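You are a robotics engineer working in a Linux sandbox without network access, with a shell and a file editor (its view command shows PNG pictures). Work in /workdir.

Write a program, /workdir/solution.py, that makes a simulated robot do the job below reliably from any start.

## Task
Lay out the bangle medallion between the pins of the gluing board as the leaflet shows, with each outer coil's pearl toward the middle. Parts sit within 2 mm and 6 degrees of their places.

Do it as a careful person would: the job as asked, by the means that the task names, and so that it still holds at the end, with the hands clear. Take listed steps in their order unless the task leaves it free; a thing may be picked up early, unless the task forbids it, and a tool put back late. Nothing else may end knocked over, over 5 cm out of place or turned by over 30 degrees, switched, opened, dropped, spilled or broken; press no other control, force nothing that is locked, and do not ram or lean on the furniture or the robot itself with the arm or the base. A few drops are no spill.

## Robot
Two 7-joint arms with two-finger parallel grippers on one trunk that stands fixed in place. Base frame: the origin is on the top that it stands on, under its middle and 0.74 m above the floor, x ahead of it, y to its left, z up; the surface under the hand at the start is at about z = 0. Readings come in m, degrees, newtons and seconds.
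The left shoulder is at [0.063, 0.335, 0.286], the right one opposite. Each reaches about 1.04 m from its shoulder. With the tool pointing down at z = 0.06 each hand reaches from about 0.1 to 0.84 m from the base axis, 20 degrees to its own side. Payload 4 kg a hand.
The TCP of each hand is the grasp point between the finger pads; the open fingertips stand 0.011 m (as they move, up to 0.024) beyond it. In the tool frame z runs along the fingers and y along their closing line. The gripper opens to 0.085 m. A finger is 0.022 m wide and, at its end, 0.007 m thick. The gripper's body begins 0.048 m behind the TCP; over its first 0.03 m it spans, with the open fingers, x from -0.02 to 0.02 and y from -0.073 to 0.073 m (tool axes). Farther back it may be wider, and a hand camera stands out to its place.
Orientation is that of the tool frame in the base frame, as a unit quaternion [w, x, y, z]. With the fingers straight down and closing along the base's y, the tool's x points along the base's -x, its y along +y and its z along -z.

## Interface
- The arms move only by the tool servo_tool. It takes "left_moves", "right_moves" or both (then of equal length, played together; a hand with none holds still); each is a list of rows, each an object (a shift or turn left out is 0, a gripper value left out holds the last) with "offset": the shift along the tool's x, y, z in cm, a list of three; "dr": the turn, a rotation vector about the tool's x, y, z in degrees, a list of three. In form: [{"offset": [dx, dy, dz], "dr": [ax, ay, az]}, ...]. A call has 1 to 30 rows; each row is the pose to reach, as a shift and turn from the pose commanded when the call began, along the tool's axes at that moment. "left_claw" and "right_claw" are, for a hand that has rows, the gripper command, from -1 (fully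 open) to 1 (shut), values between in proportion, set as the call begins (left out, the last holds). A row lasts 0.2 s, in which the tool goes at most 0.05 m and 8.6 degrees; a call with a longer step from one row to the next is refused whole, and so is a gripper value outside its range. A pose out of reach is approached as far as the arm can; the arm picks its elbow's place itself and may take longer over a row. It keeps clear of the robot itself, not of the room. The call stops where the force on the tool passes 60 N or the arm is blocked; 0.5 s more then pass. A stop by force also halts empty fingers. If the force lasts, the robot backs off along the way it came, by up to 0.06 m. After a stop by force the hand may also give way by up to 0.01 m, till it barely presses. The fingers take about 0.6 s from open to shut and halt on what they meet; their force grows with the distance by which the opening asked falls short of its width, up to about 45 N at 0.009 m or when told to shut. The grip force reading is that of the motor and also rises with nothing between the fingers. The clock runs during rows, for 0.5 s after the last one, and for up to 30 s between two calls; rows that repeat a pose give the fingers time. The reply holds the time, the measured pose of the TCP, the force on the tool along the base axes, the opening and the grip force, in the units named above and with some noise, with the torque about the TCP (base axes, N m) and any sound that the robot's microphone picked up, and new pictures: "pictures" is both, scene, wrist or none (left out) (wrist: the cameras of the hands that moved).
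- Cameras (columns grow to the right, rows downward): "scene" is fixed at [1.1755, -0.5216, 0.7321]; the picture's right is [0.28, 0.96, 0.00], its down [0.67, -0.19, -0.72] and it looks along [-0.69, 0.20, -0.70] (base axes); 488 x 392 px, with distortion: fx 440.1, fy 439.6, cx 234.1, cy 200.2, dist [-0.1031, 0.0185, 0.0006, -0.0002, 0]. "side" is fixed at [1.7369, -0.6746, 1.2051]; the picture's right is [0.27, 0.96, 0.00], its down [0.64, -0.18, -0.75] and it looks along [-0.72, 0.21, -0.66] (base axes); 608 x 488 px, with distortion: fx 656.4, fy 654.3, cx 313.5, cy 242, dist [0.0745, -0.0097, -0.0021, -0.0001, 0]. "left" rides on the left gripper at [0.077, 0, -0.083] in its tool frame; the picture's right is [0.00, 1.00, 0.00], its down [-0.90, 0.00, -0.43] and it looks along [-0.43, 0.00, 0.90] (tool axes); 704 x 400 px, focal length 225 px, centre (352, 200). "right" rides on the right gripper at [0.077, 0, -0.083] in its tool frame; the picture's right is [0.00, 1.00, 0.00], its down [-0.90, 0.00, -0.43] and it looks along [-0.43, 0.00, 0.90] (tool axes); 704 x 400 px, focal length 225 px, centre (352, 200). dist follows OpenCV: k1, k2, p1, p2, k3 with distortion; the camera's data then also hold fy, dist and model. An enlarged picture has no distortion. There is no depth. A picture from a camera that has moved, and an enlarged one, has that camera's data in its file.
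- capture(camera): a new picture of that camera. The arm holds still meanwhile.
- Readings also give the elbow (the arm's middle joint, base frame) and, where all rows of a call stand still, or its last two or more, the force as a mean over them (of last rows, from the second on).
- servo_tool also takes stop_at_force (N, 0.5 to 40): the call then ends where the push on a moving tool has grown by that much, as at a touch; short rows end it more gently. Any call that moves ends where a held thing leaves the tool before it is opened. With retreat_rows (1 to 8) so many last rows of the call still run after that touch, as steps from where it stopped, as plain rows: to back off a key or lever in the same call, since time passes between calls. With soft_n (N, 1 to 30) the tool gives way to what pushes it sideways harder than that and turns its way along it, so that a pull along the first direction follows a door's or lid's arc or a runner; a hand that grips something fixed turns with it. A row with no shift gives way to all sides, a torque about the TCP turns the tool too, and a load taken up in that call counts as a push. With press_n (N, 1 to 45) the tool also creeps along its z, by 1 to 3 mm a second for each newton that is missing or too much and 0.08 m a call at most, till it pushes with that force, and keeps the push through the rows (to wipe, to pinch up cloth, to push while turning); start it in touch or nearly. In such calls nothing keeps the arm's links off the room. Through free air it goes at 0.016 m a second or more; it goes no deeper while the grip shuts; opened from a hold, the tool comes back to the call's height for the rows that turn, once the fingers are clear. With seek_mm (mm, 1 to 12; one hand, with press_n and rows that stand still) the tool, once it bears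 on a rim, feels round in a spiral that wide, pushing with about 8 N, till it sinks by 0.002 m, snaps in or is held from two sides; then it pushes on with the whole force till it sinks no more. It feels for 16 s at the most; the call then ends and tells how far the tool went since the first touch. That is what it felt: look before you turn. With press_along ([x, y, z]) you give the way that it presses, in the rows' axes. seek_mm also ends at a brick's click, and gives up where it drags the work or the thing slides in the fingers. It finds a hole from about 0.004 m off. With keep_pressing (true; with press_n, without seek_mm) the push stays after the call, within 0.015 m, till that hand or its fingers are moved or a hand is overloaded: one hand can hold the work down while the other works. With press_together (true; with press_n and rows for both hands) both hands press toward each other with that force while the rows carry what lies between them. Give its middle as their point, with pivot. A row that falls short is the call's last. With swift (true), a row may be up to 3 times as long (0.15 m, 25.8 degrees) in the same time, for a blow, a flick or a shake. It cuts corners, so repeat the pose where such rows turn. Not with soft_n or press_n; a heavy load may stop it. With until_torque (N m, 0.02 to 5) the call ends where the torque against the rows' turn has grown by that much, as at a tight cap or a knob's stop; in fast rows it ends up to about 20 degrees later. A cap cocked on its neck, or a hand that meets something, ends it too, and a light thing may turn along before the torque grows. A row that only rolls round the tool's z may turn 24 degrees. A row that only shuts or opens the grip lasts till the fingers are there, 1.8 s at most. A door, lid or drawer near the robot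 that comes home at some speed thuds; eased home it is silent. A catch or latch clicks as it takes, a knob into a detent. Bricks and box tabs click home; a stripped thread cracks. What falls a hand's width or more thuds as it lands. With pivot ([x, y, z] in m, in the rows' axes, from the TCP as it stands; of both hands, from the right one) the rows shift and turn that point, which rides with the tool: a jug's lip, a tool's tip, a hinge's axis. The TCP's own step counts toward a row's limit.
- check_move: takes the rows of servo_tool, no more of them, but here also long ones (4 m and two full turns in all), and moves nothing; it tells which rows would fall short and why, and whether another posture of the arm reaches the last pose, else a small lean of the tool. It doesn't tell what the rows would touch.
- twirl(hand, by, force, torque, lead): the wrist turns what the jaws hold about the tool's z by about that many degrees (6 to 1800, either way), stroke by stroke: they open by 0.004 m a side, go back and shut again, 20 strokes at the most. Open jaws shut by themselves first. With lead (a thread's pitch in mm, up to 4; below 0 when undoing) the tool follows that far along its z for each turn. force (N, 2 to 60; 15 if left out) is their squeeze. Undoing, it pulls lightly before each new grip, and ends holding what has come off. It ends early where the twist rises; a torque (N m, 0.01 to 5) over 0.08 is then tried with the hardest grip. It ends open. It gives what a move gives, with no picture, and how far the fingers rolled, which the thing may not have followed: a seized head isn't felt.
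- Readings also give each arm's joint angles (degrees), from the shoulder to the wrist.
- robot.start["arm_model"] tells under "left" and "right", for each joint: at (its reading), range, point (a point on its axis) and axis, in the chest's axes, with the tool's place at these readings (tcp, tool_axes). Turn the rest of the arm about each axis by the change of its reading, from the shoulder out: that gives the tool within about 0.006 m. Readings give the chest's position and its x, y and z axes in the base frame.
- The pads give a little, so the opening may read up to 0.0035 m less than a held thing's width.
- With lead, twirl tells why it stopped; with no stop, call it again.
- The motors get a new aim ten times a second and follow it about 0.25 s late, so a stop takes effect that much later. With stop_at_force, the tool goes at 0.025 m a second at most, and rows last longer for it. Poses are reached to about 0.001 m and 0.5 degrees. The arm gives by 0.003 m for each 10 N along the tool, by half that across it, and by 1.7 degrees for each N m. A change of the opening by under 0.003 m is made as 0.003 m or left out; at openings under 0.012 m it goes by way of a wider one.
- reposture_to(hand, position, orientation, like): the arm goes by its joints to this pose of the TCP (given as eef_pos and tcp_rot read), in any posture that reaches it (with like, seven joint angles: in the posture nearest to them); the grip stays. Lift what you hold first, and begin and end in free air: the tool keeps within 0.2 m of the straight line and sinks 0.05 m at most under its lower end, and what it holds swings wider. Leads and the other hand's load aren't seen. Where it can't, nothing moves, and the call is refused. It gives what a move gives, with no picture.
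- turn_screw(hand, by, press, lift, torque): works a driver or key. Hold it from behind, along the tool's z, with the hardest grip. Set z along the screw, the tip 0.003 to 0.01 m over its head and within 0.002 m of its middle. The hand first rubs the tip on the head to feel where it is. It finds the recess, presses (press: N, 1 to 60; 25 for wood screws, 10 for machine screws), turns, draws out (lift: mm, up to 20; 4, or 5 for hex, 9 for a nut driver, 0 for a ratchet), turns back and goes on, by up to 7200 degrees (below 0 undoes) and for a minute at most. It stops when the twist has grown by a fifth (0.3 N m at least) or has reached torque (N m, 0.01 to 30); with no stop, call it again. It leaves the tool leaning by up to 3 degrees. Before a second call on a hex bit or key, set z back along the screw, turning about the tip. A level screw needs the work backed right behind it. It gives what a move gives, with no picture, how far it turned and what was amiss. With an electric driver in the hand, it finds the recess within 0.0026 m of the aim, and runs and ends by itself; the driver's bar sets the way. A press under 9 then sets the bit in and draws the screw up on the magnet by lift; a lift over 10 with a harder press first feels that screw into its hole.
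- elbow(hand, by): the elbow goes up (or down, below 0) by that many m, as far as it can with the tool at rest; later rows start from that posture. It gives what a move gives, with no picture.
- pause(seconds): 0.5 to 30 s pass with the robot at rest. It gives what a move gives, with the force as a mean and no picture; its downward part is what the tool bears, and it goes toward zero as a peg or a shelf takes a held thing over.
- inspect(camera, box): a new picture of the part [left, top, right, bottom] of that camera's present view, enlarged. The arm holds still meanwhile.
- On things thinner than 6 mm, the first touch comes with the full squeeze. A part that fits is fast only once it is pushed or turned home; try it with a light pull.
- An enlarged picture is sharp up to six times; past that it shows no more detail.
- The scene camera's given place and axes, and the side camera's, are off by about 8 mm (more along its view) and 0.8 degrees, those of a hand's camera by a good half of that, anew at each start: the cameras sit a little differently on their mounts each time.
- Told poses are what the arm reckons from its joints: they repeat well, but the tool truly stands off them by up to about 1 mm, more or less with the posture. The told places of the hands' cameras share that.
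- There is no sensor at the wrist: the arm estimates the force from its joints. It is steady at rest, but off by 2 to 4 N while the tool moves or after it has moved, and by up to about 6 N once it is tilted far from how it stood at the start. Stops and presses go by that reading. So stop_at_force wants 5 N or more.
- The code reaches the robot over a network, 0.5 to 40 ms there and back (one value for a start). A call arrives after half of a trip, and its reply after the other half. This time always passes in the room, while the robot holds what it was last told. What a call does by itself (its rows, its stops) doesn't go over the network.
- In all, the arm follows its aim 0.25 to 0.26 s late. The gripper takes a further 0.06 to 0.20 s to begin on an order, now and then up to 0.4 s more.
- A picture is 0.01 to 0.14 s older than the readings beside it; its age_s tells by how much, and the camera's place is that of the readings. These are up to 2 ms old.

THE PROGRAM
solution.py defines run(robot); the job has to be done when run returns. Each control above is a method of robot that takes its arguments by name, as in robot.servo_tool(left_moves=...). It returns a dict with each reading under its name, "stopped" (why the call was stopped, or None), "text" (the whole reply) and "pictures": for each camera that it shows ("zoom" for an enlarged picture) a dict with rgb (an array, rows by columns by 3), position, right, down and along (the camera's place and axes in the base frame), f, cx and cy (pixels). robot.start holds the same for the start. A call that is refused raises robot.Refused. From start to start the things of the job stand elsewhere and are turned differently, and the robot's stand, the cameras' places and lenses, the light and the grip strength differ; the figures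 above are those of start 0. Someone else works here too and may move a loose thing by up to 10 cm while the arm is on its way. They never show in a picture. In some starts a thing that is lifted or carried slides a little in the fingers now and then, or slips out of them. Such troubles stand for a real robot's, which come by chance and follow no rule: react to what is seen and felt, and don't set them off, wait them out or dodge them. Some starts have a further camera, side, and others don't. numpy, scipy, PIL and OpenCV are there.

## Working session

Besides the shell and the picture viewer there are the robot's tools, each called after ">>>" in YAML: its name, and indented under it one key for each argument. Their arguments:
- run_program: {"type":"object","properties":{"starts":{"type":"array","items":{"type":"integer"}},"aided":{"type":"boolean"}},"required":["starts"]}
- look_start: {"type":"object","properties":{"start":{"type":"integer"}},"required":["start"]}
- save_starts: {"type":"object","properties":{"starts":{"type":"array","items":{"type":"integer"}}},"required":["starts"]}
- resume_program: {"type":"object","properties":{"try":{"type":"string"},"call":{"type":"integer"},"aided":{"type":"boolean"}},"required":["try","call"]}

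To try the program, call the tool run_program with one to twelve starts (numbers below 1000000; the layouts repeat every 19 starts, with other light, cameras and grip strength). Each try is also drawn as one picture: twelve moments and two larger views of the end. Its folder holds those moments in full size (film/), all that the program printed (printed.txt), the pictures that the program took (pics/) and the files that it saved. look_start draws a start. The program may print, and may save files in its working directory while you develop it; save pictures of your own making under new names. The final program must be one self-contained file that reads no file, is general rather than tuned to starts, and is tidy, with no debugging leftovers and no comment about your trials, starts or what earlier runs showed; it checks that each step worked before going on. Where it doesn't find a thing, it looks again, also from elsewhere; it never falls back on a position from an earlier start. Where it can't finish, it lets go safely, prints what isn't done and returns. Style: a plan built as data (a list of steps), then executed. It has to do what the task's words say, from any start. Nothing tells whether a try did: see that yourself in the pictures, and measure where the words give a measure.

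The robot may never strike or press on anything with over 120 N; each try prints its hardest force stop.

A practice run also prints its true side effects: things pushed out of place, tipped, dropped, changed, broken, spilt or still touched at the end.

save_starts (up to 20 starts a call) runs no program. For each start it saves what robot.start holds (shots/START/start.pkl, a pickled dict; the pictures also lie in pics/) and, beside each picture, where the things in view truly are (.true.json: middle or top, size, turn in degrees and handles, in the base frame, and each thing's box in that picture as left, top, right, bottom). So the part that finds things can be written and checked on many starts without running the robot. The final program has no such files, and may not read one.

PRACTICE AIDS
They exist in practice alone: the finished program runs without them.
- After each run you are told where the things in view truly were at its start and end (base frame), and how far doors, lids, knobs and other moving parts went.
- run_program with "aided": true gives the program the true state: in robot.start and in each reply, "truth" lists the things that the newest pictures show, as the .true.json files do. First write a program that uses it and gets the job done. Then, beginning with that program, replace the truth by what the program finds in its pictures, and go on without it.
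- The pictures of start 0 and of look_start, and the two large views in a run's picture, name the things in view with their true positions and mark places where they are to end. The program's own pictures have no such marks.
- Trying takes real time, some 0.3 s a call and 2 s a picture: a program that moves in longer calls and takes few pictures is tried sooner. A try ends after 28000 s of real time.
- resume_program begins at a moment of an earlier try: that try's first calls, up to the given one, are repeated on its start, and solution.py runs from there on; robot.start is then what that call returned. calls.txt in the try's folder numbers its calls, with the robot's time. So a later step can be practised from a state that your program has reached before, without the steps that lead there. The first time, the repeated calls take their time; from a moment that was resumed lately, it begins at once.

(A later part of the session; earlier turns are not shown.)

View /workdir/dev/a.png

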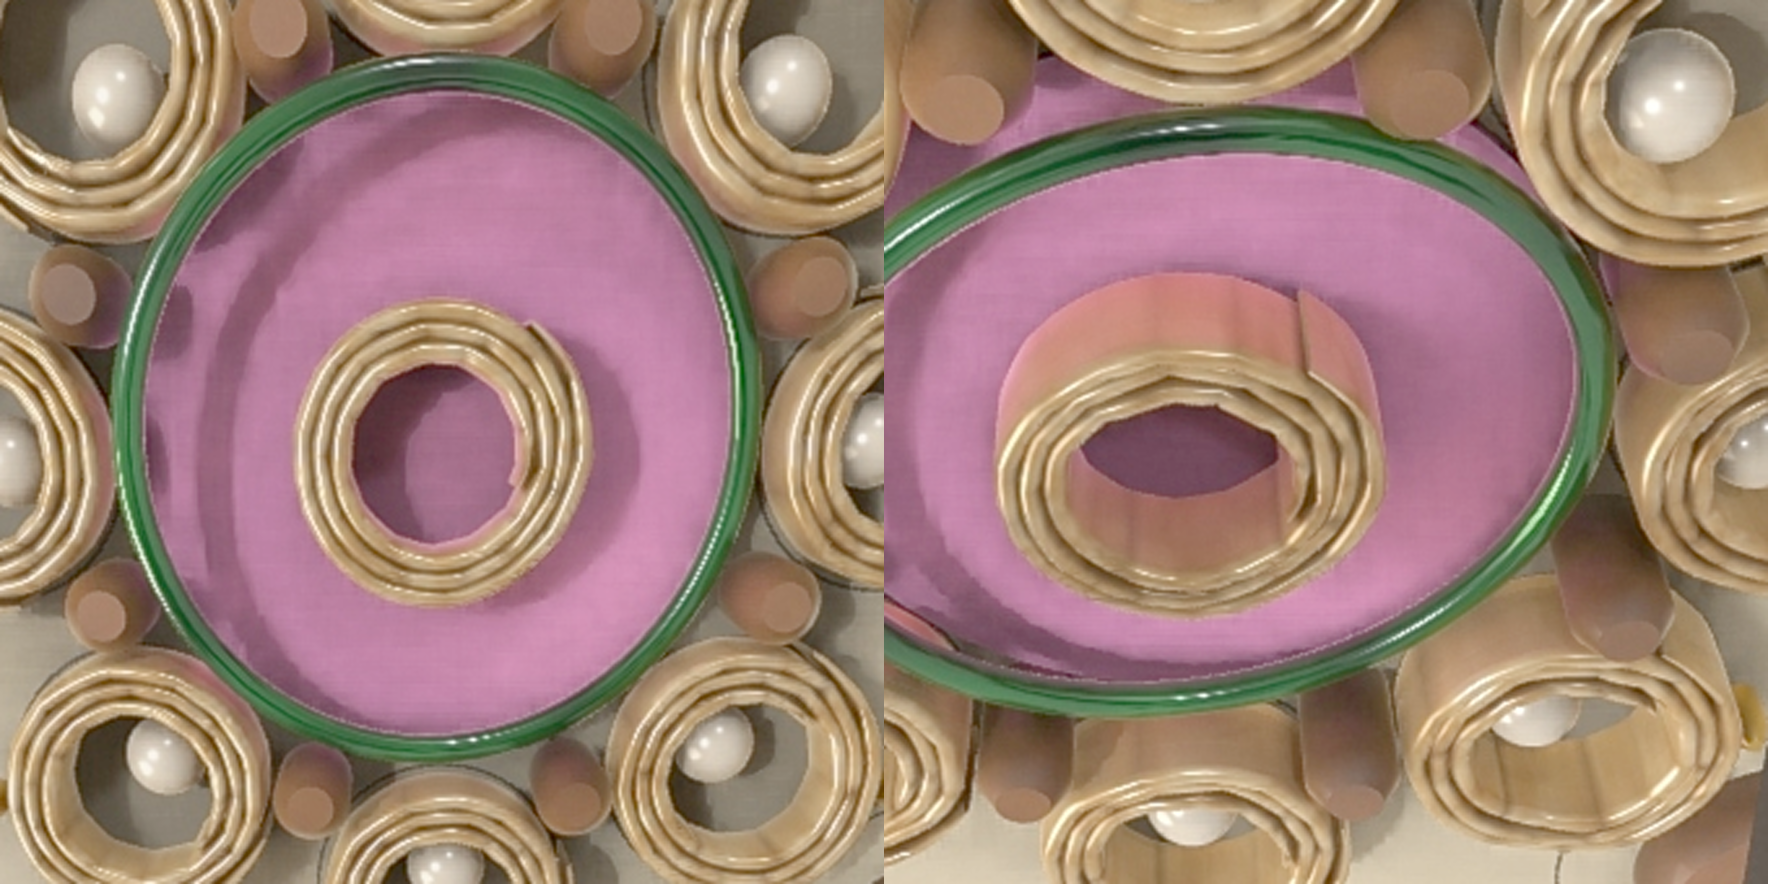

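```bash
cd /workdir && wc -l src/*.py && cat src/00_head.py src/10_geometry.py src/20_view.py src/30_fit.py
```

```text
   18 src/00_head.py
   79 src/10_geometry.py
   86 src/20_view.py
   84 src/30_fit.py
   80 src/40_board.py
  172 src/45_parts.py
  147 src/50_arm.py
  109 src/60_ground.py
   28 src/70_plan.py
  437 src/80_job.py
 1240 total
"""Lay out the bangle medallion between the pins of the gluing board.

Lengths are in mm and angles in degrees. Poses are 4 x 4 matrices in the base frame.
One arm does the job, guided by the camera on its hand: it finds the board, calibrates
the camera on it, surveys the table and then works through PLAN, part by part.
"""
from dataclasses import dataclass

import cv2
import numpy as np
from scipy import ndimage, optimize
from scipy.spatial.transform import Rotation


class Setback(Exception):
    """An attempt went wrong in a way that another attempt may put right."""


# ---------------------------------------------------------------- geometry

X, Y, Z = np.eye(3)
inverse = np.linalg.inv


def pose(position=(0, 0, 0), turn=(0, 0, 0)):
    """Poses from positions and rotation vectors; leading axes broadcast."""
    position, turn = np.broadcast_arrays(np.asarray(position, float), np.asarray(turn, float))
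    result = np.zeros(position.shape[:-1] + (4, 4))
    rotation = Rotation.from_rotvec(np.radians(turn).reshape(-1, 3)).as_matrix()
    result[..., :3, :3] = rotation.reshape(position.shape + (3,))
    result[..., :3, 3] = position
    result[..., 3, 3] = 1
    return result


def about(axis, angle):
    return pose(turn=np.multiply.outer(angle, axis))


def level(position, yaw=0.0):
    return pose(position, np.multiply.outer(yaw, Z))


def raised(frame, height):
    return pose(np.multiply.outer(height, Z)) @ frame


def origin(frame):
    return frame[..., :3, 3]


def turn_of(frame):
    return Rotation.from_matrix(frame[..., :3, :3]).as_rotvec(degrees=True)


def yaw_of(frame):
    return bearing(frame[..., :2, 0])


def lean_of(frame):
    return np.degrees(np.arccos(np.clip(np.abs(frame[..., 2, 2]), 0, 1)))


def apply(frame, points):
    return np.asarray(points, float) @ np.swapaxes(frame[..., :3, :3], -1, -2) + frame[..., None, :3, 3]


def bearing(vector):
    return np.degrees(np.arctan2(vector[..., 1], vector[..., 0]))


def toward(angle):
    angle = np.radians(angle)
    return np.stack([np.cos(angle), np.sin(angle), 0 * angle], -1)


def wrapped(angle):
    return (angle + 180) % 360 - 180


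def length(vector):
    return np.linalg.norm(vector, axis=-1)


def unit(vector):
    return vector / length(vector)[..., None]


def apart(first, second):
    """Level distance between two poses."""
    return length(origin(first)[..., :2] - origin(second)[..., :2])


def lattice(*axes):
    return np.stack(np.meshgrid(*axes, indexing="ij"), -1).reshape(-1, len(axes)).astype(float)


# ---------------------------------------------------------------- pictures

# A tone is a weighted sum of the logarithms of red, green and blue.
BRIGHT = (1 / 3, 1 / 3, 1 / 3)
WARM = (1, 0, -1)
PINK = (1, -2, 1)
GREEN = (-1, 1, 0)
RED = (1, -1, 0)
BROWN = (2 / 3, -1 / 3, -4 / 3)
PALE = (-2 / 3, 1 / 3, 4 / 3)


class View:
    """A picture with its camera: mount is its true pose in its told one, cast its colour cast."""

    def __init__(self, picture, mount=np.eye(4), cast=0.0):
        self.rgb = np.ascontiguousarray(picture["rgb"], np.uint8)
        axes = np.array([picture["right"], picture["down"], picture["along"]], float).T
        self.told = pose(1000 * np.array(picture["position"]), Rotation.from_matrix(axes).as_rotvec(degrees=True))
        self.mount = mount
        self.focal = np.array([picture["f"], picture.get("fy", picture["f"])])
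        self.middle = np.array([picture["cx"], picture["cy"]])
        self.distortion = picture.get("dist", (0, 0))[:2]
        self.logs = cv2.GaussianBlur(np.log(self.rgb + np.float32(10)), (0, 0), 0.7) - np.float32(cast)

    @property
    def camera(self):
        return self.told @ self.mount

    def pixels(self, points):
        seen = apply(inverse(self.camera), points)
        flat = seen[..., :2] / np.maximum(seen[..., 2:], 1e-3)
        square = np.minimum((flat ** 2).sum(-1, keepdims=True), 1.5)
        flat = flat * (1 + self.distortion[0] * square + self.distortion[1] * square ** 2)
        return np.clip(flat * self.focal + self.middle, -1e4, 1e4)

    def rays(self, pixels):
        return unit(np.column_stack([(pixels - self.middle) / self.focal, np.ones(len(pixels))]) @ self.camera[:3, :3].T)

    def grain(self, point):
        """What one pixel measures at that point."""
        return max((point - origin(self.camera)) @ self.camera[:3, 2], 20.0) / self.focal[0]

    def colours(self, points, blur=0.0):
        """Log colours at an array of points of shape (rows, columns, 3); NaN outside the picture."""
        logs = cv2.GaussianBlur(self.logs, (0, 0), blur) if blur > 0.7 else self.logs
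        where = self.pixels(points).astype(np.float32)
        return cv2.remap(logs, where, None, cv2.INTER_LINEAR, borderValue=(np.nan,) * 3)


class Chart:
    """A view redrawn as a square map of the xy plane of a frame."""

    def __init__(self, view, frame, half, step):
        self.frame, self.step, self.count = frame, step, int(half / step)
        ticks = np.arange(-self.count, self.count + 1) * step
        self.points = apply(frame, lattice(ticks, ticks, [0])).reshape(len(ticks), len(ticks), 3)
        logs = view.colours(self.points, 0.4 * step / view.grain(origin(frame)))
        self.seen = np.isfinite(logs).all(-1)
        fill = np.median(logs[self.seen], 0) if self.seen.any() else 0
        self.logs = np.where(self.seen[..., None], logs, fill).astype(np.float32)

    def tone(self, weights):
        return self.logs @ np.float32(weights)

    def band(self, image, inner, outer):
        """The mean of the image over a ring about each cell."""
        reach = int(outer / self.step) + 1
        radius = np.hypot(*np.ogrid[-reach:reach + 1, -reach:reach + 1]) * self.step
        kernel = np.clip(np.minimum(radius - inner if inner else np.inf, outer - radius) / self.step + 0.5, 0, 1)
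        return cv2.filter2D(np.float32(image), -1, np.float32(kernel / kernel.sum()))

    def peaks(self, score, spacing, least):
        """The cells of the local maxima of a score, best first."""
        top = ndimage.maximum_filter(score, 2 * int(spacing / self.step) + 1)
        cells = np.argwhere((score == top) & (score > least) & self.seen)
        return cells[np.argsort(-score[tuple(cells.T)])]

    def read(self, image, cells):
        cells = np.clip(np.rint(cells).astype(int), 0, 2 * self.count)
        return image[cells[..., 0], cells[..., 1]]

    def frame_at(self, cell, yaw=0.0):
        return self.frame @ level(np.append((np.asarray(cell) - self.count) * self.step, 0), yaw)


# ---------------------------------------------------------------- fitting outlines to pictures

@dataclass
class Curve:
    """A dark line (side 0), or a border whose tone is higher inside (1) or outside (-1); with no tone, any border."""
    points: np.ndarray
    tangents: np.ndarray
    tone: tuple = BRIGHT
    contrast: float = 0.08
    side: int = 0
    swell: float = 0.0          # the border of a tube or ball lies this far out from the points
    ground: tuple = (-9, 9)     # the warmth allowed on both sides of it
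    upper: bool = False         # whether only the upper side counts, as on top of a stack


@dataclass
class Fit:
    frame: np.ndarray
    share: float                # of the curves' points in view, those that the pictures bear out
    count: int


def circle(radius, count, centre=(0, 0, 0), **traits):
    angles = np.arange(count) * 360 / count
    return Curve(centre + radius * toward(angles), toward(angles + 90), **traits)


def trace(view, curve, frame, reach):
    """Seek a curve within reach of where the frame puts it.

    Gives a row for each point found: the point, the normal of the plane of sight in which it
    was found and that plane's distance from the base origin; also how many points were in view.
    """
    eye = origin(view.camera)
    points, tangents = apply(frame, curve.points), curve.tangents @ frame[:3, :3].T
    outward = unit(np.cross(tangents, eye - points))
    step = max(view.grain(origin(frame)) / 2, 0.05)
    flank = max(int(round((0.3 if curve.side else 0.55) / step)), 3 if curve.side else 5)
    span = int(reach / step) + 2
    offsets = np.arange(-span - flank, span + flank + 1) * step + curve.swell
    colours = view.colours(points[:, None] + offsets[:, None] * outward[:, None])
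    if curve.upper:
        colours[curve.side * outward @ frame[:3, 2] < 0] = np.nan
    inner, middle, outer = colours[:, :-2 * flank], colours[:, flank:-flank], colours[:, 2 * flank:]
    if curve.tone is None:
        strength = shape = length(inner - outer)
    elif curve.side:
        strength = shape = curve.side * (inner - outer) @ curve.tone
    else:
        strength = np.minimum((inner - middle) @ curve.tone, (outer - middle) @ curve.tone)
        shape = ((inner + outer) / 2 - middle) @ curve.tone
    allowed = (colours @ WARM > curve.ground[0]) & (colours @ WARM < curve.ground[1])
    strength = np.where(allowed[:, :-2 * flank] & allowed[:, 2 * flank:], strength, 0)
    nearness = 1 - 0.4 * np.abs(np.arange(-span, span + 1)) / span
    best = np.clip(np.argmax(np.nan_to_num(strength) * nearness, 1), 1, 2 * span - 1)
    rows = np.arange(len(points))
    before, at, after = (shape[rows, best + k] for k in (-1, 0, 1))
    nudge = np.clip(0.5 * (before - after) / np.minimum(before - 2 * at + after, -1e-6), -2, 2)
    found = (strength[rows, best] > curve.contrast) & np.isfinite(nudge)
    spots = points + (offsets[best + flank] + step * nudge)[:, None] * outward
    normals = unit(np.cross(tangents, eye - spots))
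    table = np.column_stack([curve.points, normals, normals @ eye - curve.swell])
    return table[found], int(np.isfinite(middle[:, span, 0]).sum())


def fit(views, curves, guess, slack, reaches):
    """Refine a pose on the views. slack tells how far the guess may be off: level, up, lean, yaw."""
    stiffness = np.diag(np.array(slack, float)[[0, 0, 1, 2, 2, 3]] ** -2)
    frame = guess
    for reach in reaches:
        traces = [trace(view, curve, frame, reach) for view in views for curve in curves]
        local, normals, distances = np.split(np.vstack([table for table, _ in traces]), [3, 6], 1)
        for _ in range(6):
            points = apply(frame, local)
            misses = (normals * points).sum(1) - distances[:, 0]
            slopes = np.hstack([normals, np.radians(np.cross(points - origin(frame), normals))])
            weighted = slopes.T * 6 / (1 + (4 * misses / reach) ** 2)
            drift = np.append(origin(frame) - origin(guess), turn_of(frame @ inverse(guess)))
            change = -np.linalg.solve(weighted @ slopes + stiffness, weighted @ misses + stiffness @ drift)
            frame = pose(origin(frame) + change[:3], change[3:]) @ pose(-origin(frame)) @ frame
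    count = int((np.abs(misses) < 0.45 * reaches[-1]).sum())
    return Fit(frame, count / max(sum(seen for _, seen in traces), 1), count)
```

```bash
cd /workdir && cat src/40_board.py src/45_parts.py
```

```text
# ---------------------------------------------------------------- the board

# The board's frame lies in the middle of its top, with x toward the post.
BOARD_HEIGHT = 18.0
BOARD_HALF = np.array([130.0, 80.0])
CREAM = np.array([0.12, 0.05, -0.17])    # its log colour, less the brightness
SLOT_ANGLES = np.arange(8) * 45.0
SLOTS = 49.1 * toward(SLOT_ANGLES)
POST = np.array([88.93, 0, 0])
NEST = np.array([-85.6, 0, 0])
THICK_PINS = 38.5 * toward(SLOT_ANGLES + 22.5)
THIN_PINS = np.vstack([63.95 * toward(SLOT_ANGLES + 9.75), 63.95 * toward(SLOT_ANGLES - 9.75),
                       NEST + 21.45 * toward(np.array([70, 110, 180, 250, 290.0]))])
# Rows of x, y, radius and height.
PINS = np.array([(*pin[:2], *size) for pins, size in (
    (THICK_PINS, (4.2, 10.5)), (THICK_PINS, (3.2, 13)), (THIN_PINS, (1.6, 5.5)), ([POST], (16, 5.5))) for pin in pins])
PRINT = dict(contrast=0.06, ground=(0.12, 0.58))
PRINTED_CIRCLES = [circle(33.4, 72, **PRINT), circle(23.9, 60, POST, **PRINT), circle(19.9, 50, NEST, **PRINT),
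                   *(circle(14.9, 32, slot, **PRINT) for slot in SLOTS)]


def board_curves(view, board):
    """The printed circles, and those edges of the top that stand out against the table in this view."""
    eye, curves = origin(inverse(board) @ view.camera), list(PRINTED_CIRCLES)
    for quarter in range(4):
        outward, along = toward(90.0 * quarter), toward(90.0 * quarter + 90)
        distance, half = np.roll(BOARD_HALF, quarter)
        if eye @ outward < distance - 5:
            points = distance * outward + np.outer(np.arange(8 - half, half - 7, 6), along)
            curves.append(Curve(points, np.tile(along, (len(points), 1)), WARM, 0.1, 1, ground=(-0.3, 0.58)))
    return curves


def likeness(samples, pattern):
    samples = samples - samples.mean(-1, keepdims=True)
    return samples @ unit(pattern - pattern.mean()) / (length(samples) + 1e-3)


def spot_board(view, around, half, step):
    """How well the best place for the board matches the view (1 at best), and that rough pose."""
    chart = Chart(view, level([*around[:2], BOARD_HEIGHT]), half, step)
    spots = lattice(np.arange(-146, 147, 4), np.arange(-94, 95, 4), [0])
    inside = (np.abs(spots[:, :2]) < BOARD_HALF).all(1)
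    brown = (length(spots - POST) < 16) | (length(spots[:, None] - THICK_PINS).min(1) < 4.5)
    warm, bright, dusky = chart.tone(WARM), chart.tone(BRIGHT), chart.tone(BROWN)
    yaws = np.arange(0, 360, step)
    offsets = apply(about(Z, yaws), spots - POST)[..., :2] / step
    best = (0.0, chart.frame)
    for cell in chart.peaks(chart.band(dusky, 0, 13) - chart.band(dusky, 21, 30), 15, 0.2)[:20]:
        scores = (likeness(chart.read(warm, cell + offsets), inside + 1.5 * brown)
                  - likeness(chart.read(bright, cell + offsets[:, inside]), 1.0 * brown[inside])) / 2
        if scores.max() > best[0]:
            best = (scores.max(), chart.frame_at(cell, yaws[scores.argmax()]) @ pose(-POST))
    return best


def refit_board(view, guess, doubt):
    """The board's pose in a view, from a guess that may be off by the doubt."""
    curves, shifts = board_curves(view, guess), lattice([-doubt, 0, doubt], [-doubt, 0, doubt], [0])
    return max((fit([view], curves, start, (10, 8, 1.5, 5), (5, 3, 2, 1.2, 0.8)) for start in guess @ pose(shifts)),
               key=lambda found: found.count)


def solve_mount(sightings):
    """The camera's mount and the board's pose that best agree with pairs of (told camera, board in camera)."""
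    marks = lattice([-60, 60], [-40, 40], [0])
    first = sightings[0][0] @ sightings[0][1]

    def unpack(values):
        return pose(values[:3], values[3:6]), level(values[6:9], values[9])

    def misses(values):
        mount, board = unpack(values)
        seen = [apply(told @ mount @ board_seen, marks) - apply(board, marks) for told, board_seen in sightings]
        return np.concatenate([np.ravel(seen), values[:3] / 8, values[3:6], [values[8] - BOARD_HEIGHT]])

    answer = optimize.least_squares(misses, [0] * 6 + [*origin(first), yaw_of(first)], loss="soft_l1")
    return unpack(answer.x)


# ---------------------------------------------------------------- the parts

# A part's frame lies in the middle of its foot; a coil's x points to its pearl.
# The groove between a coil's turns: its radius at every 6 degrees.
GROOVE = np.array([
    937, 962, 990, 1012, 1019, 1033, 1059, 1078, 1087, 1096, 1105, 1119, 1127, 1130, 1132, 1132, 1141, 1145, 1135,
    1131, 1132, 1131, 1123, 1114, 1107, 1094, 1084, 1075, 1066, 1061, 1054, 1044, 1036, 1037, 1039, 1038, 1040,
    1046, 1060, 1075, 1075, 1068, 1070, 1074, 1080, 1084, 1084, 1080, 1078, 1082, 1092, 1098, 1087, 1084, 1088,
    1103, 1116, 1118, 1126, 1137, 1153, 1181, 1192, 1204, 1219, 1234, 1240, 1246, 1258, 1269, 1287, 1285, 1291,
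    1302, 1307, 1308, 1318, 1325, 1324, 1315, 1311, 1312, 1315, 1304, 1294, 1289, 1279, 1273, 1278, 1262, 1255,
    1248, 1250, 1242, 1238, 1240, 1246, 1259, 1260, 1258, 1258, 1263, 1268, 1267, 1261, 1262, 1261, 1263, 1260,
    1257, 1254, 1249, 1256, 1268, 1269, 1271, 1285, 1299, 1317, 1324, 1344, 1368, 1385, 1423]) / 100
GROOVE_ANGLES = -86 + 6.0 * np.arange(len(GROOVE))
GROOVE_HEIGHT = 9.8
GROOVE_POINTS = GROOVE[:, None] * toward(GROOVE_ANGLES) + GROOVE_HEIGHT * Z
# Ways in which a fallen coil may lie on other things.
TUMBLES = np.array([pose(height * Z) for height in (5, 10)] + [
    pose((2 + lean / 4) * Z, lean * toward(float(way))) for lean in (12, 24, 36, 48) for way in range(0, 360, 720 // lean)])
REST_HEIGHT = 16.0
STAND_HEIGHT = 12.0


@dataclass(frozen=True, eq=False)
class Mark:
    """How a part shows from above: a ring whose tone is higher than in the rings beside it."""
    tone: tuple
    ring: tuple
    beside: tuple       # the last of these lies outside the part
    contrast: float
    warm: tuple         # the range of the ring's own colour
    pink: tuple
    height: float


@dataclass(frozen=True, eq=False)
class Kind:
    name: str
    body: tuple         # pairs of radius and height
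    levels: tuple       # the heights at which it may lie, likeliest first
    mark: Mark
    curves: list
    width: float        # between the pads
    waist: float        # the height at which the pads take it
    bite: float         # how far inside the pads' edges that point should lie
    lowest: float       # how low the fingertips may go
    squeeze: float = 3.0
    share: float = 0.3  # of its curves, what has to be seen
    reaches: tuple = (3, 1.5, 0.8, 0.6)
    ball: bool = False

    @property
    def radius(self):
        return self.body[0][0]


@dataclass(eq=False)
class Part:
    kind: Kind
    frame: np.ndarray
    traced: bool = False    # whether its place is known from more than a survey


def tube(radius, girth, tone, contrast, **traits):
    return [circle(radius, 90, girth * Z, tone=tone, contrast=contrast, side=side, swell=side * girth, **traits)
            for side in (1, -1)]


def ball(radius, height, tone, contrast):
    return [circle(0, 72, height * Z, tone=tone, contrast=contrast, side=1, swell=radius)]


CENTRE = Kind(
    "centre piece", ((33.5, 1.2), (15, 11)), (0, BOARD_HEIGHT),
    Mark(PINK, (19, 31), ((0, 13), (36, 42)), 0.3, (0, 0.5), (0.55, 1.2), 1),
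    [circle(33.15, 120, 0.6 * Z, tone=PINK, contrast=0.2, side=1, swell=0.4)],
    width=29.5, waist=8, bite=4.5, lowest=2.5)
COIL = Kind(
    "coil", ((15, 10),), (0, BOARD_HEIGHT),
    Mark(BROWN, (9, 14), ((19, 25),), 0.2, (0.4, 1.1), (-0.5, -0.1), 7),
    [Curve(GROOVE_POINTS, unit(np.gradient(GROOVE_POINTS, axis=0)))],
    width=29.7, waist=8, bite=4, lowest=1, share=0.72, reaches=(0.8, 0.6, 0.5))
BANGLE = Kind(
    "bangle", ((33.5, 3),), (REST_HEIGHT, 0, BOARD_HEIGHT + 10),
    Mark(GREEN, (30.5, 33.5), ((26, 29), (35, 38)), 0.1, (-1.5, 0.4), (-4, -0.15), 1.5),
    tube(32, 1.5, GREEN, 0.25, upper=True),
    width=66.8, waist=1.5, bite=3, lowest=-4)
PEARL = Kind(
    "pearl", ((4.5, 9),), (STAND_HEIGHT,),
    Mark(BROWN, (6, 11), ((0, 3), (17, 22)), 0.3, (0.3, 1.1), (-0.1, 0.3), 2),
    ball(4.45, 4.5, None, 0.15),
    width=8.8, waist=4.5, bite=1.8, lowest=2.5, squeeze=2, reaches=(2, 1, 0.6), ball=True)
RING = Kind(
    "hanging ring", ((24, 7),), (0, BOARD_HEIGHT),
    Mark(WARM, (17.5, 23.5), ((10, 15), (26, 31)), 0.3, (1, 2.5), (-0.9, 0.3), 3.5),
    tube(20.5, 3.5, WARM, 0.2),
    width=48, waist=3.5, bite=2.5, lowest=0.8)
POMPOM = Kind(
    "pompom", ((22, 40),), (0, BOARD_HEIGHT),
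    Mark(RED, (0, 19), ((27, 35),), 0.8, (1, 3), (1, 3), 17),
    ball(21.5, 17, RED, 0.3),
    width=38.5, waist=17, bite=8, lowest=5, squeeze=3.5, reaches=(6, 5, 5), ball=True)


def spot(view, kind, around, half, step=1.0):
    """Where the view shows the kind's mark near a level frame: pairs of (score, frame), best first."""
    mark = kind.mark
    chart = Chart(view, raised(around, mark.height), half, step)
    tone = chart.tone(mark.tone)
    score = chart.band(tone, *mark.ring) - np.max([chart.band(tone, *ring) for ring in mark.beside], 0)
    colours, whole = chart.band(chart.logs, *mark.ring), chart.band(chart.seen, *mark.ring)
    spokes = toward(np.arange(48) * 7.5)[:, :2] / step
    found = []
    for cell in chart.peaks(score, 12, mark.contrast):
        warm, pink = colours[tuple(cell)] @ WARM, colours[tuple(cell)] @ PINK
        if whole[tuple(cell)] > 0.8 and mark.warm[0] < warm < mark.warm[1] and mark.pink[0] < pink < mark.pink[1]:
            ring, outside = (chart.read(tone, cell + np.multiply.outer(np.linspace(*radii, 5), spokes)).mean(0)
                             for radii in (mark.ring, mark.beside[-1]))
            weakest = (ring - outside).reshape(8, -1).mean(1).min()
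            found.append(((score[tuple(cell)] + 2 * weakest) / 3, raised(chart.frame_at(cell), -mark.height)))
    return sorted(found, key=lambda pair: -pair[0])


def align_groove(view, guess, doubt):
    """The coil's pose near the guess at which its groove lies on the darkest lines."""
    chart = Chart(view, guess @ pose(GROOVE_HEIGHT * Z), 15 + doubt, 0.25)
    bright = chart.tone(BRIGHT)
    lines = np.clip(cv2.GaussianBlur(bright, (0, 0), 3) - cv2.GaussianBlur(bright, (0, 0), 0.7), -0.2, 0.2)
    reach, best = int(15 / chart.step), (-np.inf, guess)
    for yaw in range(0, 360, 8):
        pattern = np.zeros((2 * reach + 1,) * 2, np.float32)
        pattern[tuple(np.rint(apply(about(Z, yaw), GROOVE_POINTS)[:, :2] / chart.step).astype(int).T + reach)] = 1
        _, score, _, (column, row) = cv2.minMaxLoc(cv2.matchTemplate(lines, pattern, cv2.TM_CCORR))
        if score > best[0]:
            best = (score, chart.frame_at((row + reach, column + reach), yaw) @ pose(-GROOVE_HEIGHT * Z))
    return best[1]


def groove_turn(view, frame):
    """How far a coil is turned from the frame, told by the ends and the bends of its groove."""
    def bends(unwound):
        blurs = [ndimage.gaussian_filter(unwound, (1, width), mode=("wrap", "nearest")) for width in (1.5, 6)]
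        lines = np.clip(blurs[0] - blurs[1], -0.25, 0.25)
        return np.fft.rfft(lines - ndimage.gaussian_filter1d(lines, 7, axis=0, mode="wrap"), axis=0)

    radii, angles = np.arange(7, 16, 0.1), np.arange(GROOVE_ANGLES[0] - 3, GROOVE_ANGLES[-1] + 4).astype(int)
    pattern = np.zeros((360, len(radii)))
    np.add.at(pattern, angles % 360, -0.6 * np.exp(-5 * (radii - np.interp(angles, GROOVE_ANGLES, GROOVE)[:, None]) ** 2))
    points = apply(frame, toward(np.arange(360.0))[:, None] * radii[:, None] + GROOVE_HEIGHT * Z)
    seen = np.nan_to_num(view.colours(points) @ BRIGHT)
    return wrapped(np.fft.irfft((bends(seen) * bends(pattern).conj()).sum(1), 1440).argmax() / 4)


def locate(view, kind, guess, doubt=4.0):
    """The part's pose within the doubt of the guess, or None if the view doesn't show it there."""
    def refine(start, lean):
        return fit([view], kind.curves, start, (3, 0.1 if kind.ball else 3, lean, 0.01), kind.reaches)

    if kind is COIL:
        starts = [align_groove(view, guess, doubt)]
    else:
        ticks = np.linspace(-doubt, doubt, 2 * round(doubt / kind.reaches[0] / 1.5) + 1) * (doubt > 0.75 * kind.reaches[0])
        starts = guess @ pose(lattice(ticks, ticks, [0]))
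    lean = 0.01 if kind.ball else 8
    found = max((refine(start, lean) for start in starts), key=lambda one: one.count)
    if lean_of(inverse(guess) @ found.frame) < 4.5:
        turn = yaw_of(inverse(guess) @ found.frame)
        found, lean = refine(pose(origin(found.frame - guess)) @ guess @ about(Z, turn), 0.01), 0.01
    for _ in range(3 if kind is COIL else 0):
        found = refine(found.frame @ about(Z, groove_turn(view, found.frame)), lean)
    return found if found.share > kind.share and found.count > 15 else None
```

```bash
cd /workdir && cat src/50_arm.py src/60_ground.py src/70_plan.py
```

```text
# ---------------------------------------------------------------- the arm

WIDEST = 85.0
PAD_HALF = 11.0
LENS = np.array([77.0, 0, -83])      # the camera's place in the tool frame
WRIST = np.array([0, 0, -309.5])
WRIST_RANGE = (258.0, 722.0)         # from the shoulder
TWIST_RANGE = (30.0, 322.0)          # heading less the arm's bearing; the last joint's stops lie outside it
PICTURE = np.array([704, 400])
LOOK_HEIGHT = 330.0                  # above all that stands on the table


def tool_pose(position, heading, tilt=0.0):
    """Fingers down and the camera looking toward the heading; a tilt above 0 swings the fingers that way."""
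    return level(position, heading) @ about(Y, 180 - np.asarray(tilt, float))


def heading_of(tool):
    return bearing(tool[..., :2, 1]) - 90


def fingertip(opening):
    """How far the fingertips stand beyond the TCP; they swing on links 57 mm long."""
    return np.sqrt(57.15 ** 2 - (opening / 2 - 5.3) ** 2) - 32.4


class Arm:
    def __init__(self, robot, side):
        self.robot, self.side, self.reply = robot, side, robot.start
        shoulder = np.array(robot.start["arm_model"][side]["point"][1])
        self.shoulder = 1000 * (shoulder + robot.start["chest position"])
        self.mount, self.cast = np.eye(4), 0.0
        self.aim = self.tool    # the commanded pose, drawn a little toward the measured one after each move

    def reading(self, name):
        return np.array(self.reply[f"{self.side}_{name}"], float)

    @property
    def tool(self):
        turn = Rotation.from_quat(np.roll(self.reading("tcp_rot"), -1)).as_rotvec(degrees=True)
        return pose(1000 * self.reading("eef_pos"), turn)

    @property
    def opening(self):
        return 1000 * float(self.reading("opening"))

    @property
    def holds(self):
        return self.reading("gripper_force") > 3

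    def wrist_of(self, tool):
        return origin(tool @ pose(WRIST)) - self.shoulder

    def twist_of(self, tool):
        return (heading_of(tool) - bearing(self.wrist_of(tool))) % 360

    def spans(self, tool):
        wrist = self.wrist_of(tool)
        return (length(wrist) > WRIST_RANGE[0]) & (length(wrist) < WRIST_RANGE[1]) & (length(wrist[..., :2]) > 200)

    def strain(self, tool):
        """How awkward the poses are for the arm; infinite for those out of its reach."""
        twist, stretch = self.twist_of(tool), length(self.wrist_of(tool))
        cost = (((twist - 180) / 110) ** 6 + (lean_of(tool) / 12) ** 2
                + np.maximum(WRIST_RANGE[0] + 30 - stretch, 0) / 6 + np.maximum(stretch - WRIST_RANGE[1] + 30, 0) / 6)
        return np.where(self.spans(tool) & (twist > TWIST_RANGE[0]) & (twist < TWIST_RANGE[1]), cost, np.inf)

    def path(self, start, goal, pace):
        """Poses in a line from start to goal, turning the way round that the last joint allows."""
        swing = self.twist_of(goal) - self.twist_of(start) + wrapped(
            bearing(self.wrist_of(goal)) - bearing(self.wrist_of(start)))
        leans = [inverse(level(origin(end), heading_of(end))) @ end for end in (start, goal)]
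        shift, bend = origin(goal - start), turn_of(inverse(leans[0]) @ leans[1])
        count = int(max(length(shift) / pace, (abs(swing) + length(bend)) / 8)) + 1
        share = np.arange(1, count + 1) / count
        return (level(origin(start) + np.outer(share, shift), heading_of(start) + share * swing)
                @ leans[0] @ pose(turn=np.outer(share, bend)))

    def rows(self, poses):
        steps = inverse(self.aim) @ poses
        return {f"{self.side}_moves": [{"offset": (offset / 10).tolist(), "dr": turn.tolist()}
                                       for offset, turn in zip(origin(steps), turn_of(steps))]}

    def follow(self, poses, opening=None, **options):
        """Run through the poses; False if something stopped the arm."""
        if opening is not None:
            options[f"{self.side}_claw"] = float(np.clip(1 - 2 * opening / WIDEST, -1, 1))
        for part in np.array_split(poses, len(poses) // 24 + 1):
            self.reply = self.robot.servo_tool(**self.rows(part), **options)
            error = inverse(part[-1]) @ self.tool
            if self.reply["stopped"] or length(origin(error)) > 6:
                self.aim = self.tool
                return False
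            self.aim = part[-1] @ pose(0.35 * origin(error), 0.35 * turn_of(error))
        return True

    def move(self, goal, pace=40.0, **options):
        if not self.follow(self.path(self.aim, goal, pace), **options):
            raise Setback(f"the arm stopped short ({self.reply['stopped'] or 'out of reach'})")

    def lift(self, height):
        if origin(self.tool)[2] < height - 2:
            self.move(raised(self.tool, height - origin(self.tool)[2]), pace=15)

    def park(self):
        self.lift(LOOK_HEIGHT)
        out = (origin(self.tool) - self.shoulder) * [1, 1, 0]
        self.move(pose(290 * unit(out) - out) @ self.tool)

    def lower(self, goal):
        """Go gently to a pose below; False if the hand met something on the way."""
        if origin(self.tool - goal)[2] > 20:
            self.move(raised(goal, 16), pace=15)
        if self.follow(self.path(self.aim, goal, 4), stop_at_force=7):
            self.settle(goal)
        return length(origin(self.tool - goal)) < 2

    def settle(self, goal):
        """Work off the small error that a move leaves, as long as nothing pushes back; whether the tool is near."""
        for _ in range(6):
            error = origin(self.tool - goal)
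            if (length(error[:2]) < 0.45 and abs(error[2]) < 0.7) or length(self.reading("wrist_force")) > 7:
                break
            self.move(goal)
        return apart(self.tool, goal) < 0.8

    def set_opening(self, opening):
        self.follow(np.array([self.aim] * 4), opening)

    def look(self, centre=None, radius=0.0):
        """A picture, enlarged to show a ball about the centre if one is given."""
        if centre is None:
            return View(self.robot.capture(camera=self.side)["pictures"][self.side], self.mount, self.cast)
        camera = self.tool @ pose(LENS) @ about(Y, -25.5) @ about(Z, 90) @ self.mount
        seen = origin(inverse(camera) @ pose(centre))
        scale = 224.6 / max(seen[2], 20)
        half = PICTURE / 2 / np.clip(PICTURE[1] / 2 / (scale * radius), 1, 6)
        middle = np.clip(PICTURE / 2 + scale * seen[:2], half, PICTURE - half)
        box = [int(round(edge)) for edge in (*(middle - half), *(middle + half))]
        return View(self.robot.inspect(camera=self.side, box=box)["pictures"]["zoom"], self.mount, self.cast)

    def viewpoint(self, target, distance, heading, tilt=0.0, ahead=0.0):
        """The tool pose whose camera has the target at that distance, that many degrees ahead of the fingers' way."""
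        sight = origin(about(Y, -np.asarray(ahead, float)) @ pose(np.multiply.outer(distance, Z)))
        return tool_pose(target, heading, tilt) @ pose(-LENS - sight)


# ---------------------------------------------------------------- obstacles

LEAFLET_SIZE = (193.0, 420.0, 265.0)    # depth, width and height as it stands
LEAFLET_SLOPE = np.tan(np.radians(60))
WORK_HALF = 450.0                       # parts are sought this far from the board


class Relief:
    """A height map of what stands about a centre, each thing widened by a margin."""
    HALF = 650

    def __init__(self, centre, margin):
        self.corner, self.margin = np.asarray(centre)[:2] - self.HALF, margin
        self.heights = np.zeros((2 * self.HALF, 2 * self.HALF), np.float32)

    def add(self, frame, reach, height):
        """Raise the map to height(x, y), a function of the frame's coordinates, within reach of its origin."""
        middle = origin(frame)[:2] - self.corner
        low, high = (np.clip(middle + sign * (reach + self.margin + 2), 0, 2 * self.HALF).astype(int) for sign in (-1, 1))
        local = apply(inverse(level(origin(frame), yaw_of(frame))),
                      lattice(np.arange(low[0], high[0]), np.arange(low[1], high[1]), [0]) + [*self.corner, 0])
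        window = self.heights[low[0]:high[0], low[1]:high[1]]
        np.maximum(window, height(local[:, 0], local[:, 1]).reshape(window.shape), out=window)

    def add_post(self, frame, radius, height):
        self.add(frame, radius, lambda x, y: (np.hypot(x, y) < radius + self.margin) * (origin(frame)[2] + height))

    def add_block(self, frame, half, height):
        self.add(frame, np.hypot(*half), lambda x, y: (origin(frame)[2] + height) * (
            (np.abs(x) < half[0] + self.margin) & (np.abs(y) < half[1] + self.margin)))

    def add_leaflet(self, front, half_width):
        room = 7 + 3 * self.margin
        depth, _, height = LEAFLET_SIZE
        self.add(front, np.hypot(depth + room, half_width + room), lambda x, y: np.clip(
            (room - x) * LEAFLET_SLOPE, 0, height + room) * ((x > -depth - room) & (np.abs(y) < half_width + room)))

    def gap(self, frames, points):
        """For each frame, the least height of its points over the map."""
        placed = apply(frames, points)
        cells = np.clip(np.rint(placed[..., :2] - self.corner).astype(int), 0, 2 * self.HALF - 1)
        return (placed[..., 2] - self.heights[cells[..., 0], cells[..., 1]]).min(-1)


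def box_skin(spacing, *spans):
    points = lattice(*(np.linspace(low, high, int((high - low) / spacing) + 2) for low, high in spans))
    return points[((points == points.min(0)) | (points == points.max(0))).any(1)]


HAND_BODY = np.vstack([
    box_skin(22, (30, 100), (-20, 20), (-118, -77)), box_skin(22, (30, 78), (-50, 50), (-165, -130)),
    box_skin(22, (-60, -30), (-25, 25), (-130, -80)),
    *(45 * toward(np.arange(0, 360, 30.0)) + depth * Z for depth in range(-340, -70, 22))])


def hand_skin(closed, opened):
    """Points on the hand, in the tool frame, that cover its fingers from one opening to the other."""
    tip, pad = fingertip(closed), (-PAD_HALF, PAD_HALF)
    finger = np.vstack([box_skin(4, pad, (closed / 2, opened / 2 + 7), (tip - 7, tip)),
                        box_skin(7, pad, (closed / 2, opened / 2 + 13.5), (-20, tip - 8)),
                        box_skin(20, (-20, 20), (closed / 2, min(opened / 2 + 45, 73)), (-85, -20))])
    return np.vstack([finger, finger * [1, -1, 1], HAND_BODY])


def stereo_points(first, second):
    """The places of the features that two views share."""
    finder = cv2.SIFT_create(contrastThreshold=0.02)
    features = [finder.detectAndCompute(cv2.cvtColor(view.rgb, cv2.COLOR_RGB2GRAY), None) for view in (first, second)]
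    if min(len(keys) for keys, _ in features) < 2:
        return np.zeros((0, 3))
    pairs = np.array([(*features[0][0][best.queryIdx].pt, *features[1][0][best.trainIdx].pt)
                      for best, other in cv2.BFMatcher().knnMatch(features[0][1], features[1][1], 2)
                      if best.distance < 0.8 * other.distance]).reshape(-1, 4)
    rays, other_rays, base = first.rays(pairs[:, :2]), second.rays(pairs[:, 2:]), origin(second.camera - first.camera)
    normals = np.cross(rays, other_rays)
    ranges = (np.cross(base, other_rays) * normals).sum(1) / (length(normals) ** 2 + 1e-12)
    agree = np.abs((unit(np.cross(base, rays)) * other_rays).sum(1)) < 0.005
    return (origin(first.camera) + ranges[:, None] * rays)[agree & (ranges > 100) & (ranges < 800)]


def find_leaflet(points):
    """The frame of the middle of the leaning sheet's foot, x pointing out of it, and its half width; or None."""
    points = points[(points[:, 2] > 25) & (points[:, 2] < LEAFLET_SIZE[2])]
    if len(points) < 25:
        return None
    yaws = np.arange(0, 360, 0.5)
    fronts = toward(yaws) @ points.T + points[:, 2] / LEAFLET_SLOPE
    support = np.array([(np.abs(row - row[:, None]) < 5).sum(1) for row in fronts])
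    best, example = np.unravel_index(support.argmax(), support.shape)
    on_sheet = np.abs(fronts[best] - fronts[best, example]) < 7
    along = points[on_sheet] @ toward(yaws[best] + 90)
    along = along[np.abs(along - np.median(along)) < 0.75 * LEAFLET_SIZE[1]]
    if len(along) < 25:
        return None
    middle = [np.median(fronts[best, on_sheet]), (along.max() + along.min()) / 2, 0]
    return about(Z, yaws[best]) @ pose(middle), max(LEAFLET_SIZE[1] - np.ptp(along) / 2 - 5, LEAFLET_SIZE[1] / 2)


def find_rest(view, bangle):
    """The frame of the dark bar under a bangle, x along it; None if it lies on none."""
    frames = lattice(np.arange(-90, 90, 2), np.arange(-20, 21, 2))
    frames = level([*origin(bangle)[:2], 0], frames[:, 0]) @ pose(np.outer(frames[:, 1], Y))
    left, bar, right = (
        np.nan_to_num(view.colours(apply(frames, lattice(np.arange(-39, 40, 6), across, [7]))) @ BRIGHT,
                      nan=5).mean(1) for across in ((27, 30, 36), (-23, -20, 0, 20, 23), (-27, -30, -36)))
    contrast = (left + right) / 2 - bar - np.abs(left - right) / 4
    return frames[contrast.argmax()] if contrast.max() > 0.35 else None


# ---------------------------------------------------------------- the plan

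@dataclass(frozen=True, eq=False)
class Step:
    name: str
    kind: Kind
    seat: np.ndarray    # in the board's frame
    keyed: bool = False     # whether its turn matters
    covered: bool = False   # whether later parts hide it


DISC = CENTRE.body[0][1]
PLAN = [
    Step("centre piece", CENTRE, pose(), covered=True),
    *(Step(f"coil {n + 1}", COIL, level(SLOTS[n], SLOT_ANGLES[n] + 180), keyed=True) for n in range(8)),
    *(Step(f"bangle {n + 1}", BANGLE, pose((DISC + 3 * n) * Z), covered=n < 2) for n in range(3)),
    Step("pearl", PEARL, pose(DISC * Z)),
    Step("hanging ring", RING, pose(POST)),
    Step("pompom", POMPOM, pose(NEST)),
]
TOLERANCE = (2.0, 6.0)
ATTEMPTS = 6
CARRY_HEIGHT = 48.0     # of the fingertips or of the foot of what they hold
APPROACH_ROOM = 13.0    # the opening beyond the part's width, coming
RELEASE_ROOM = 5.0      # and going
LONGEST_DROP = 16.0
```

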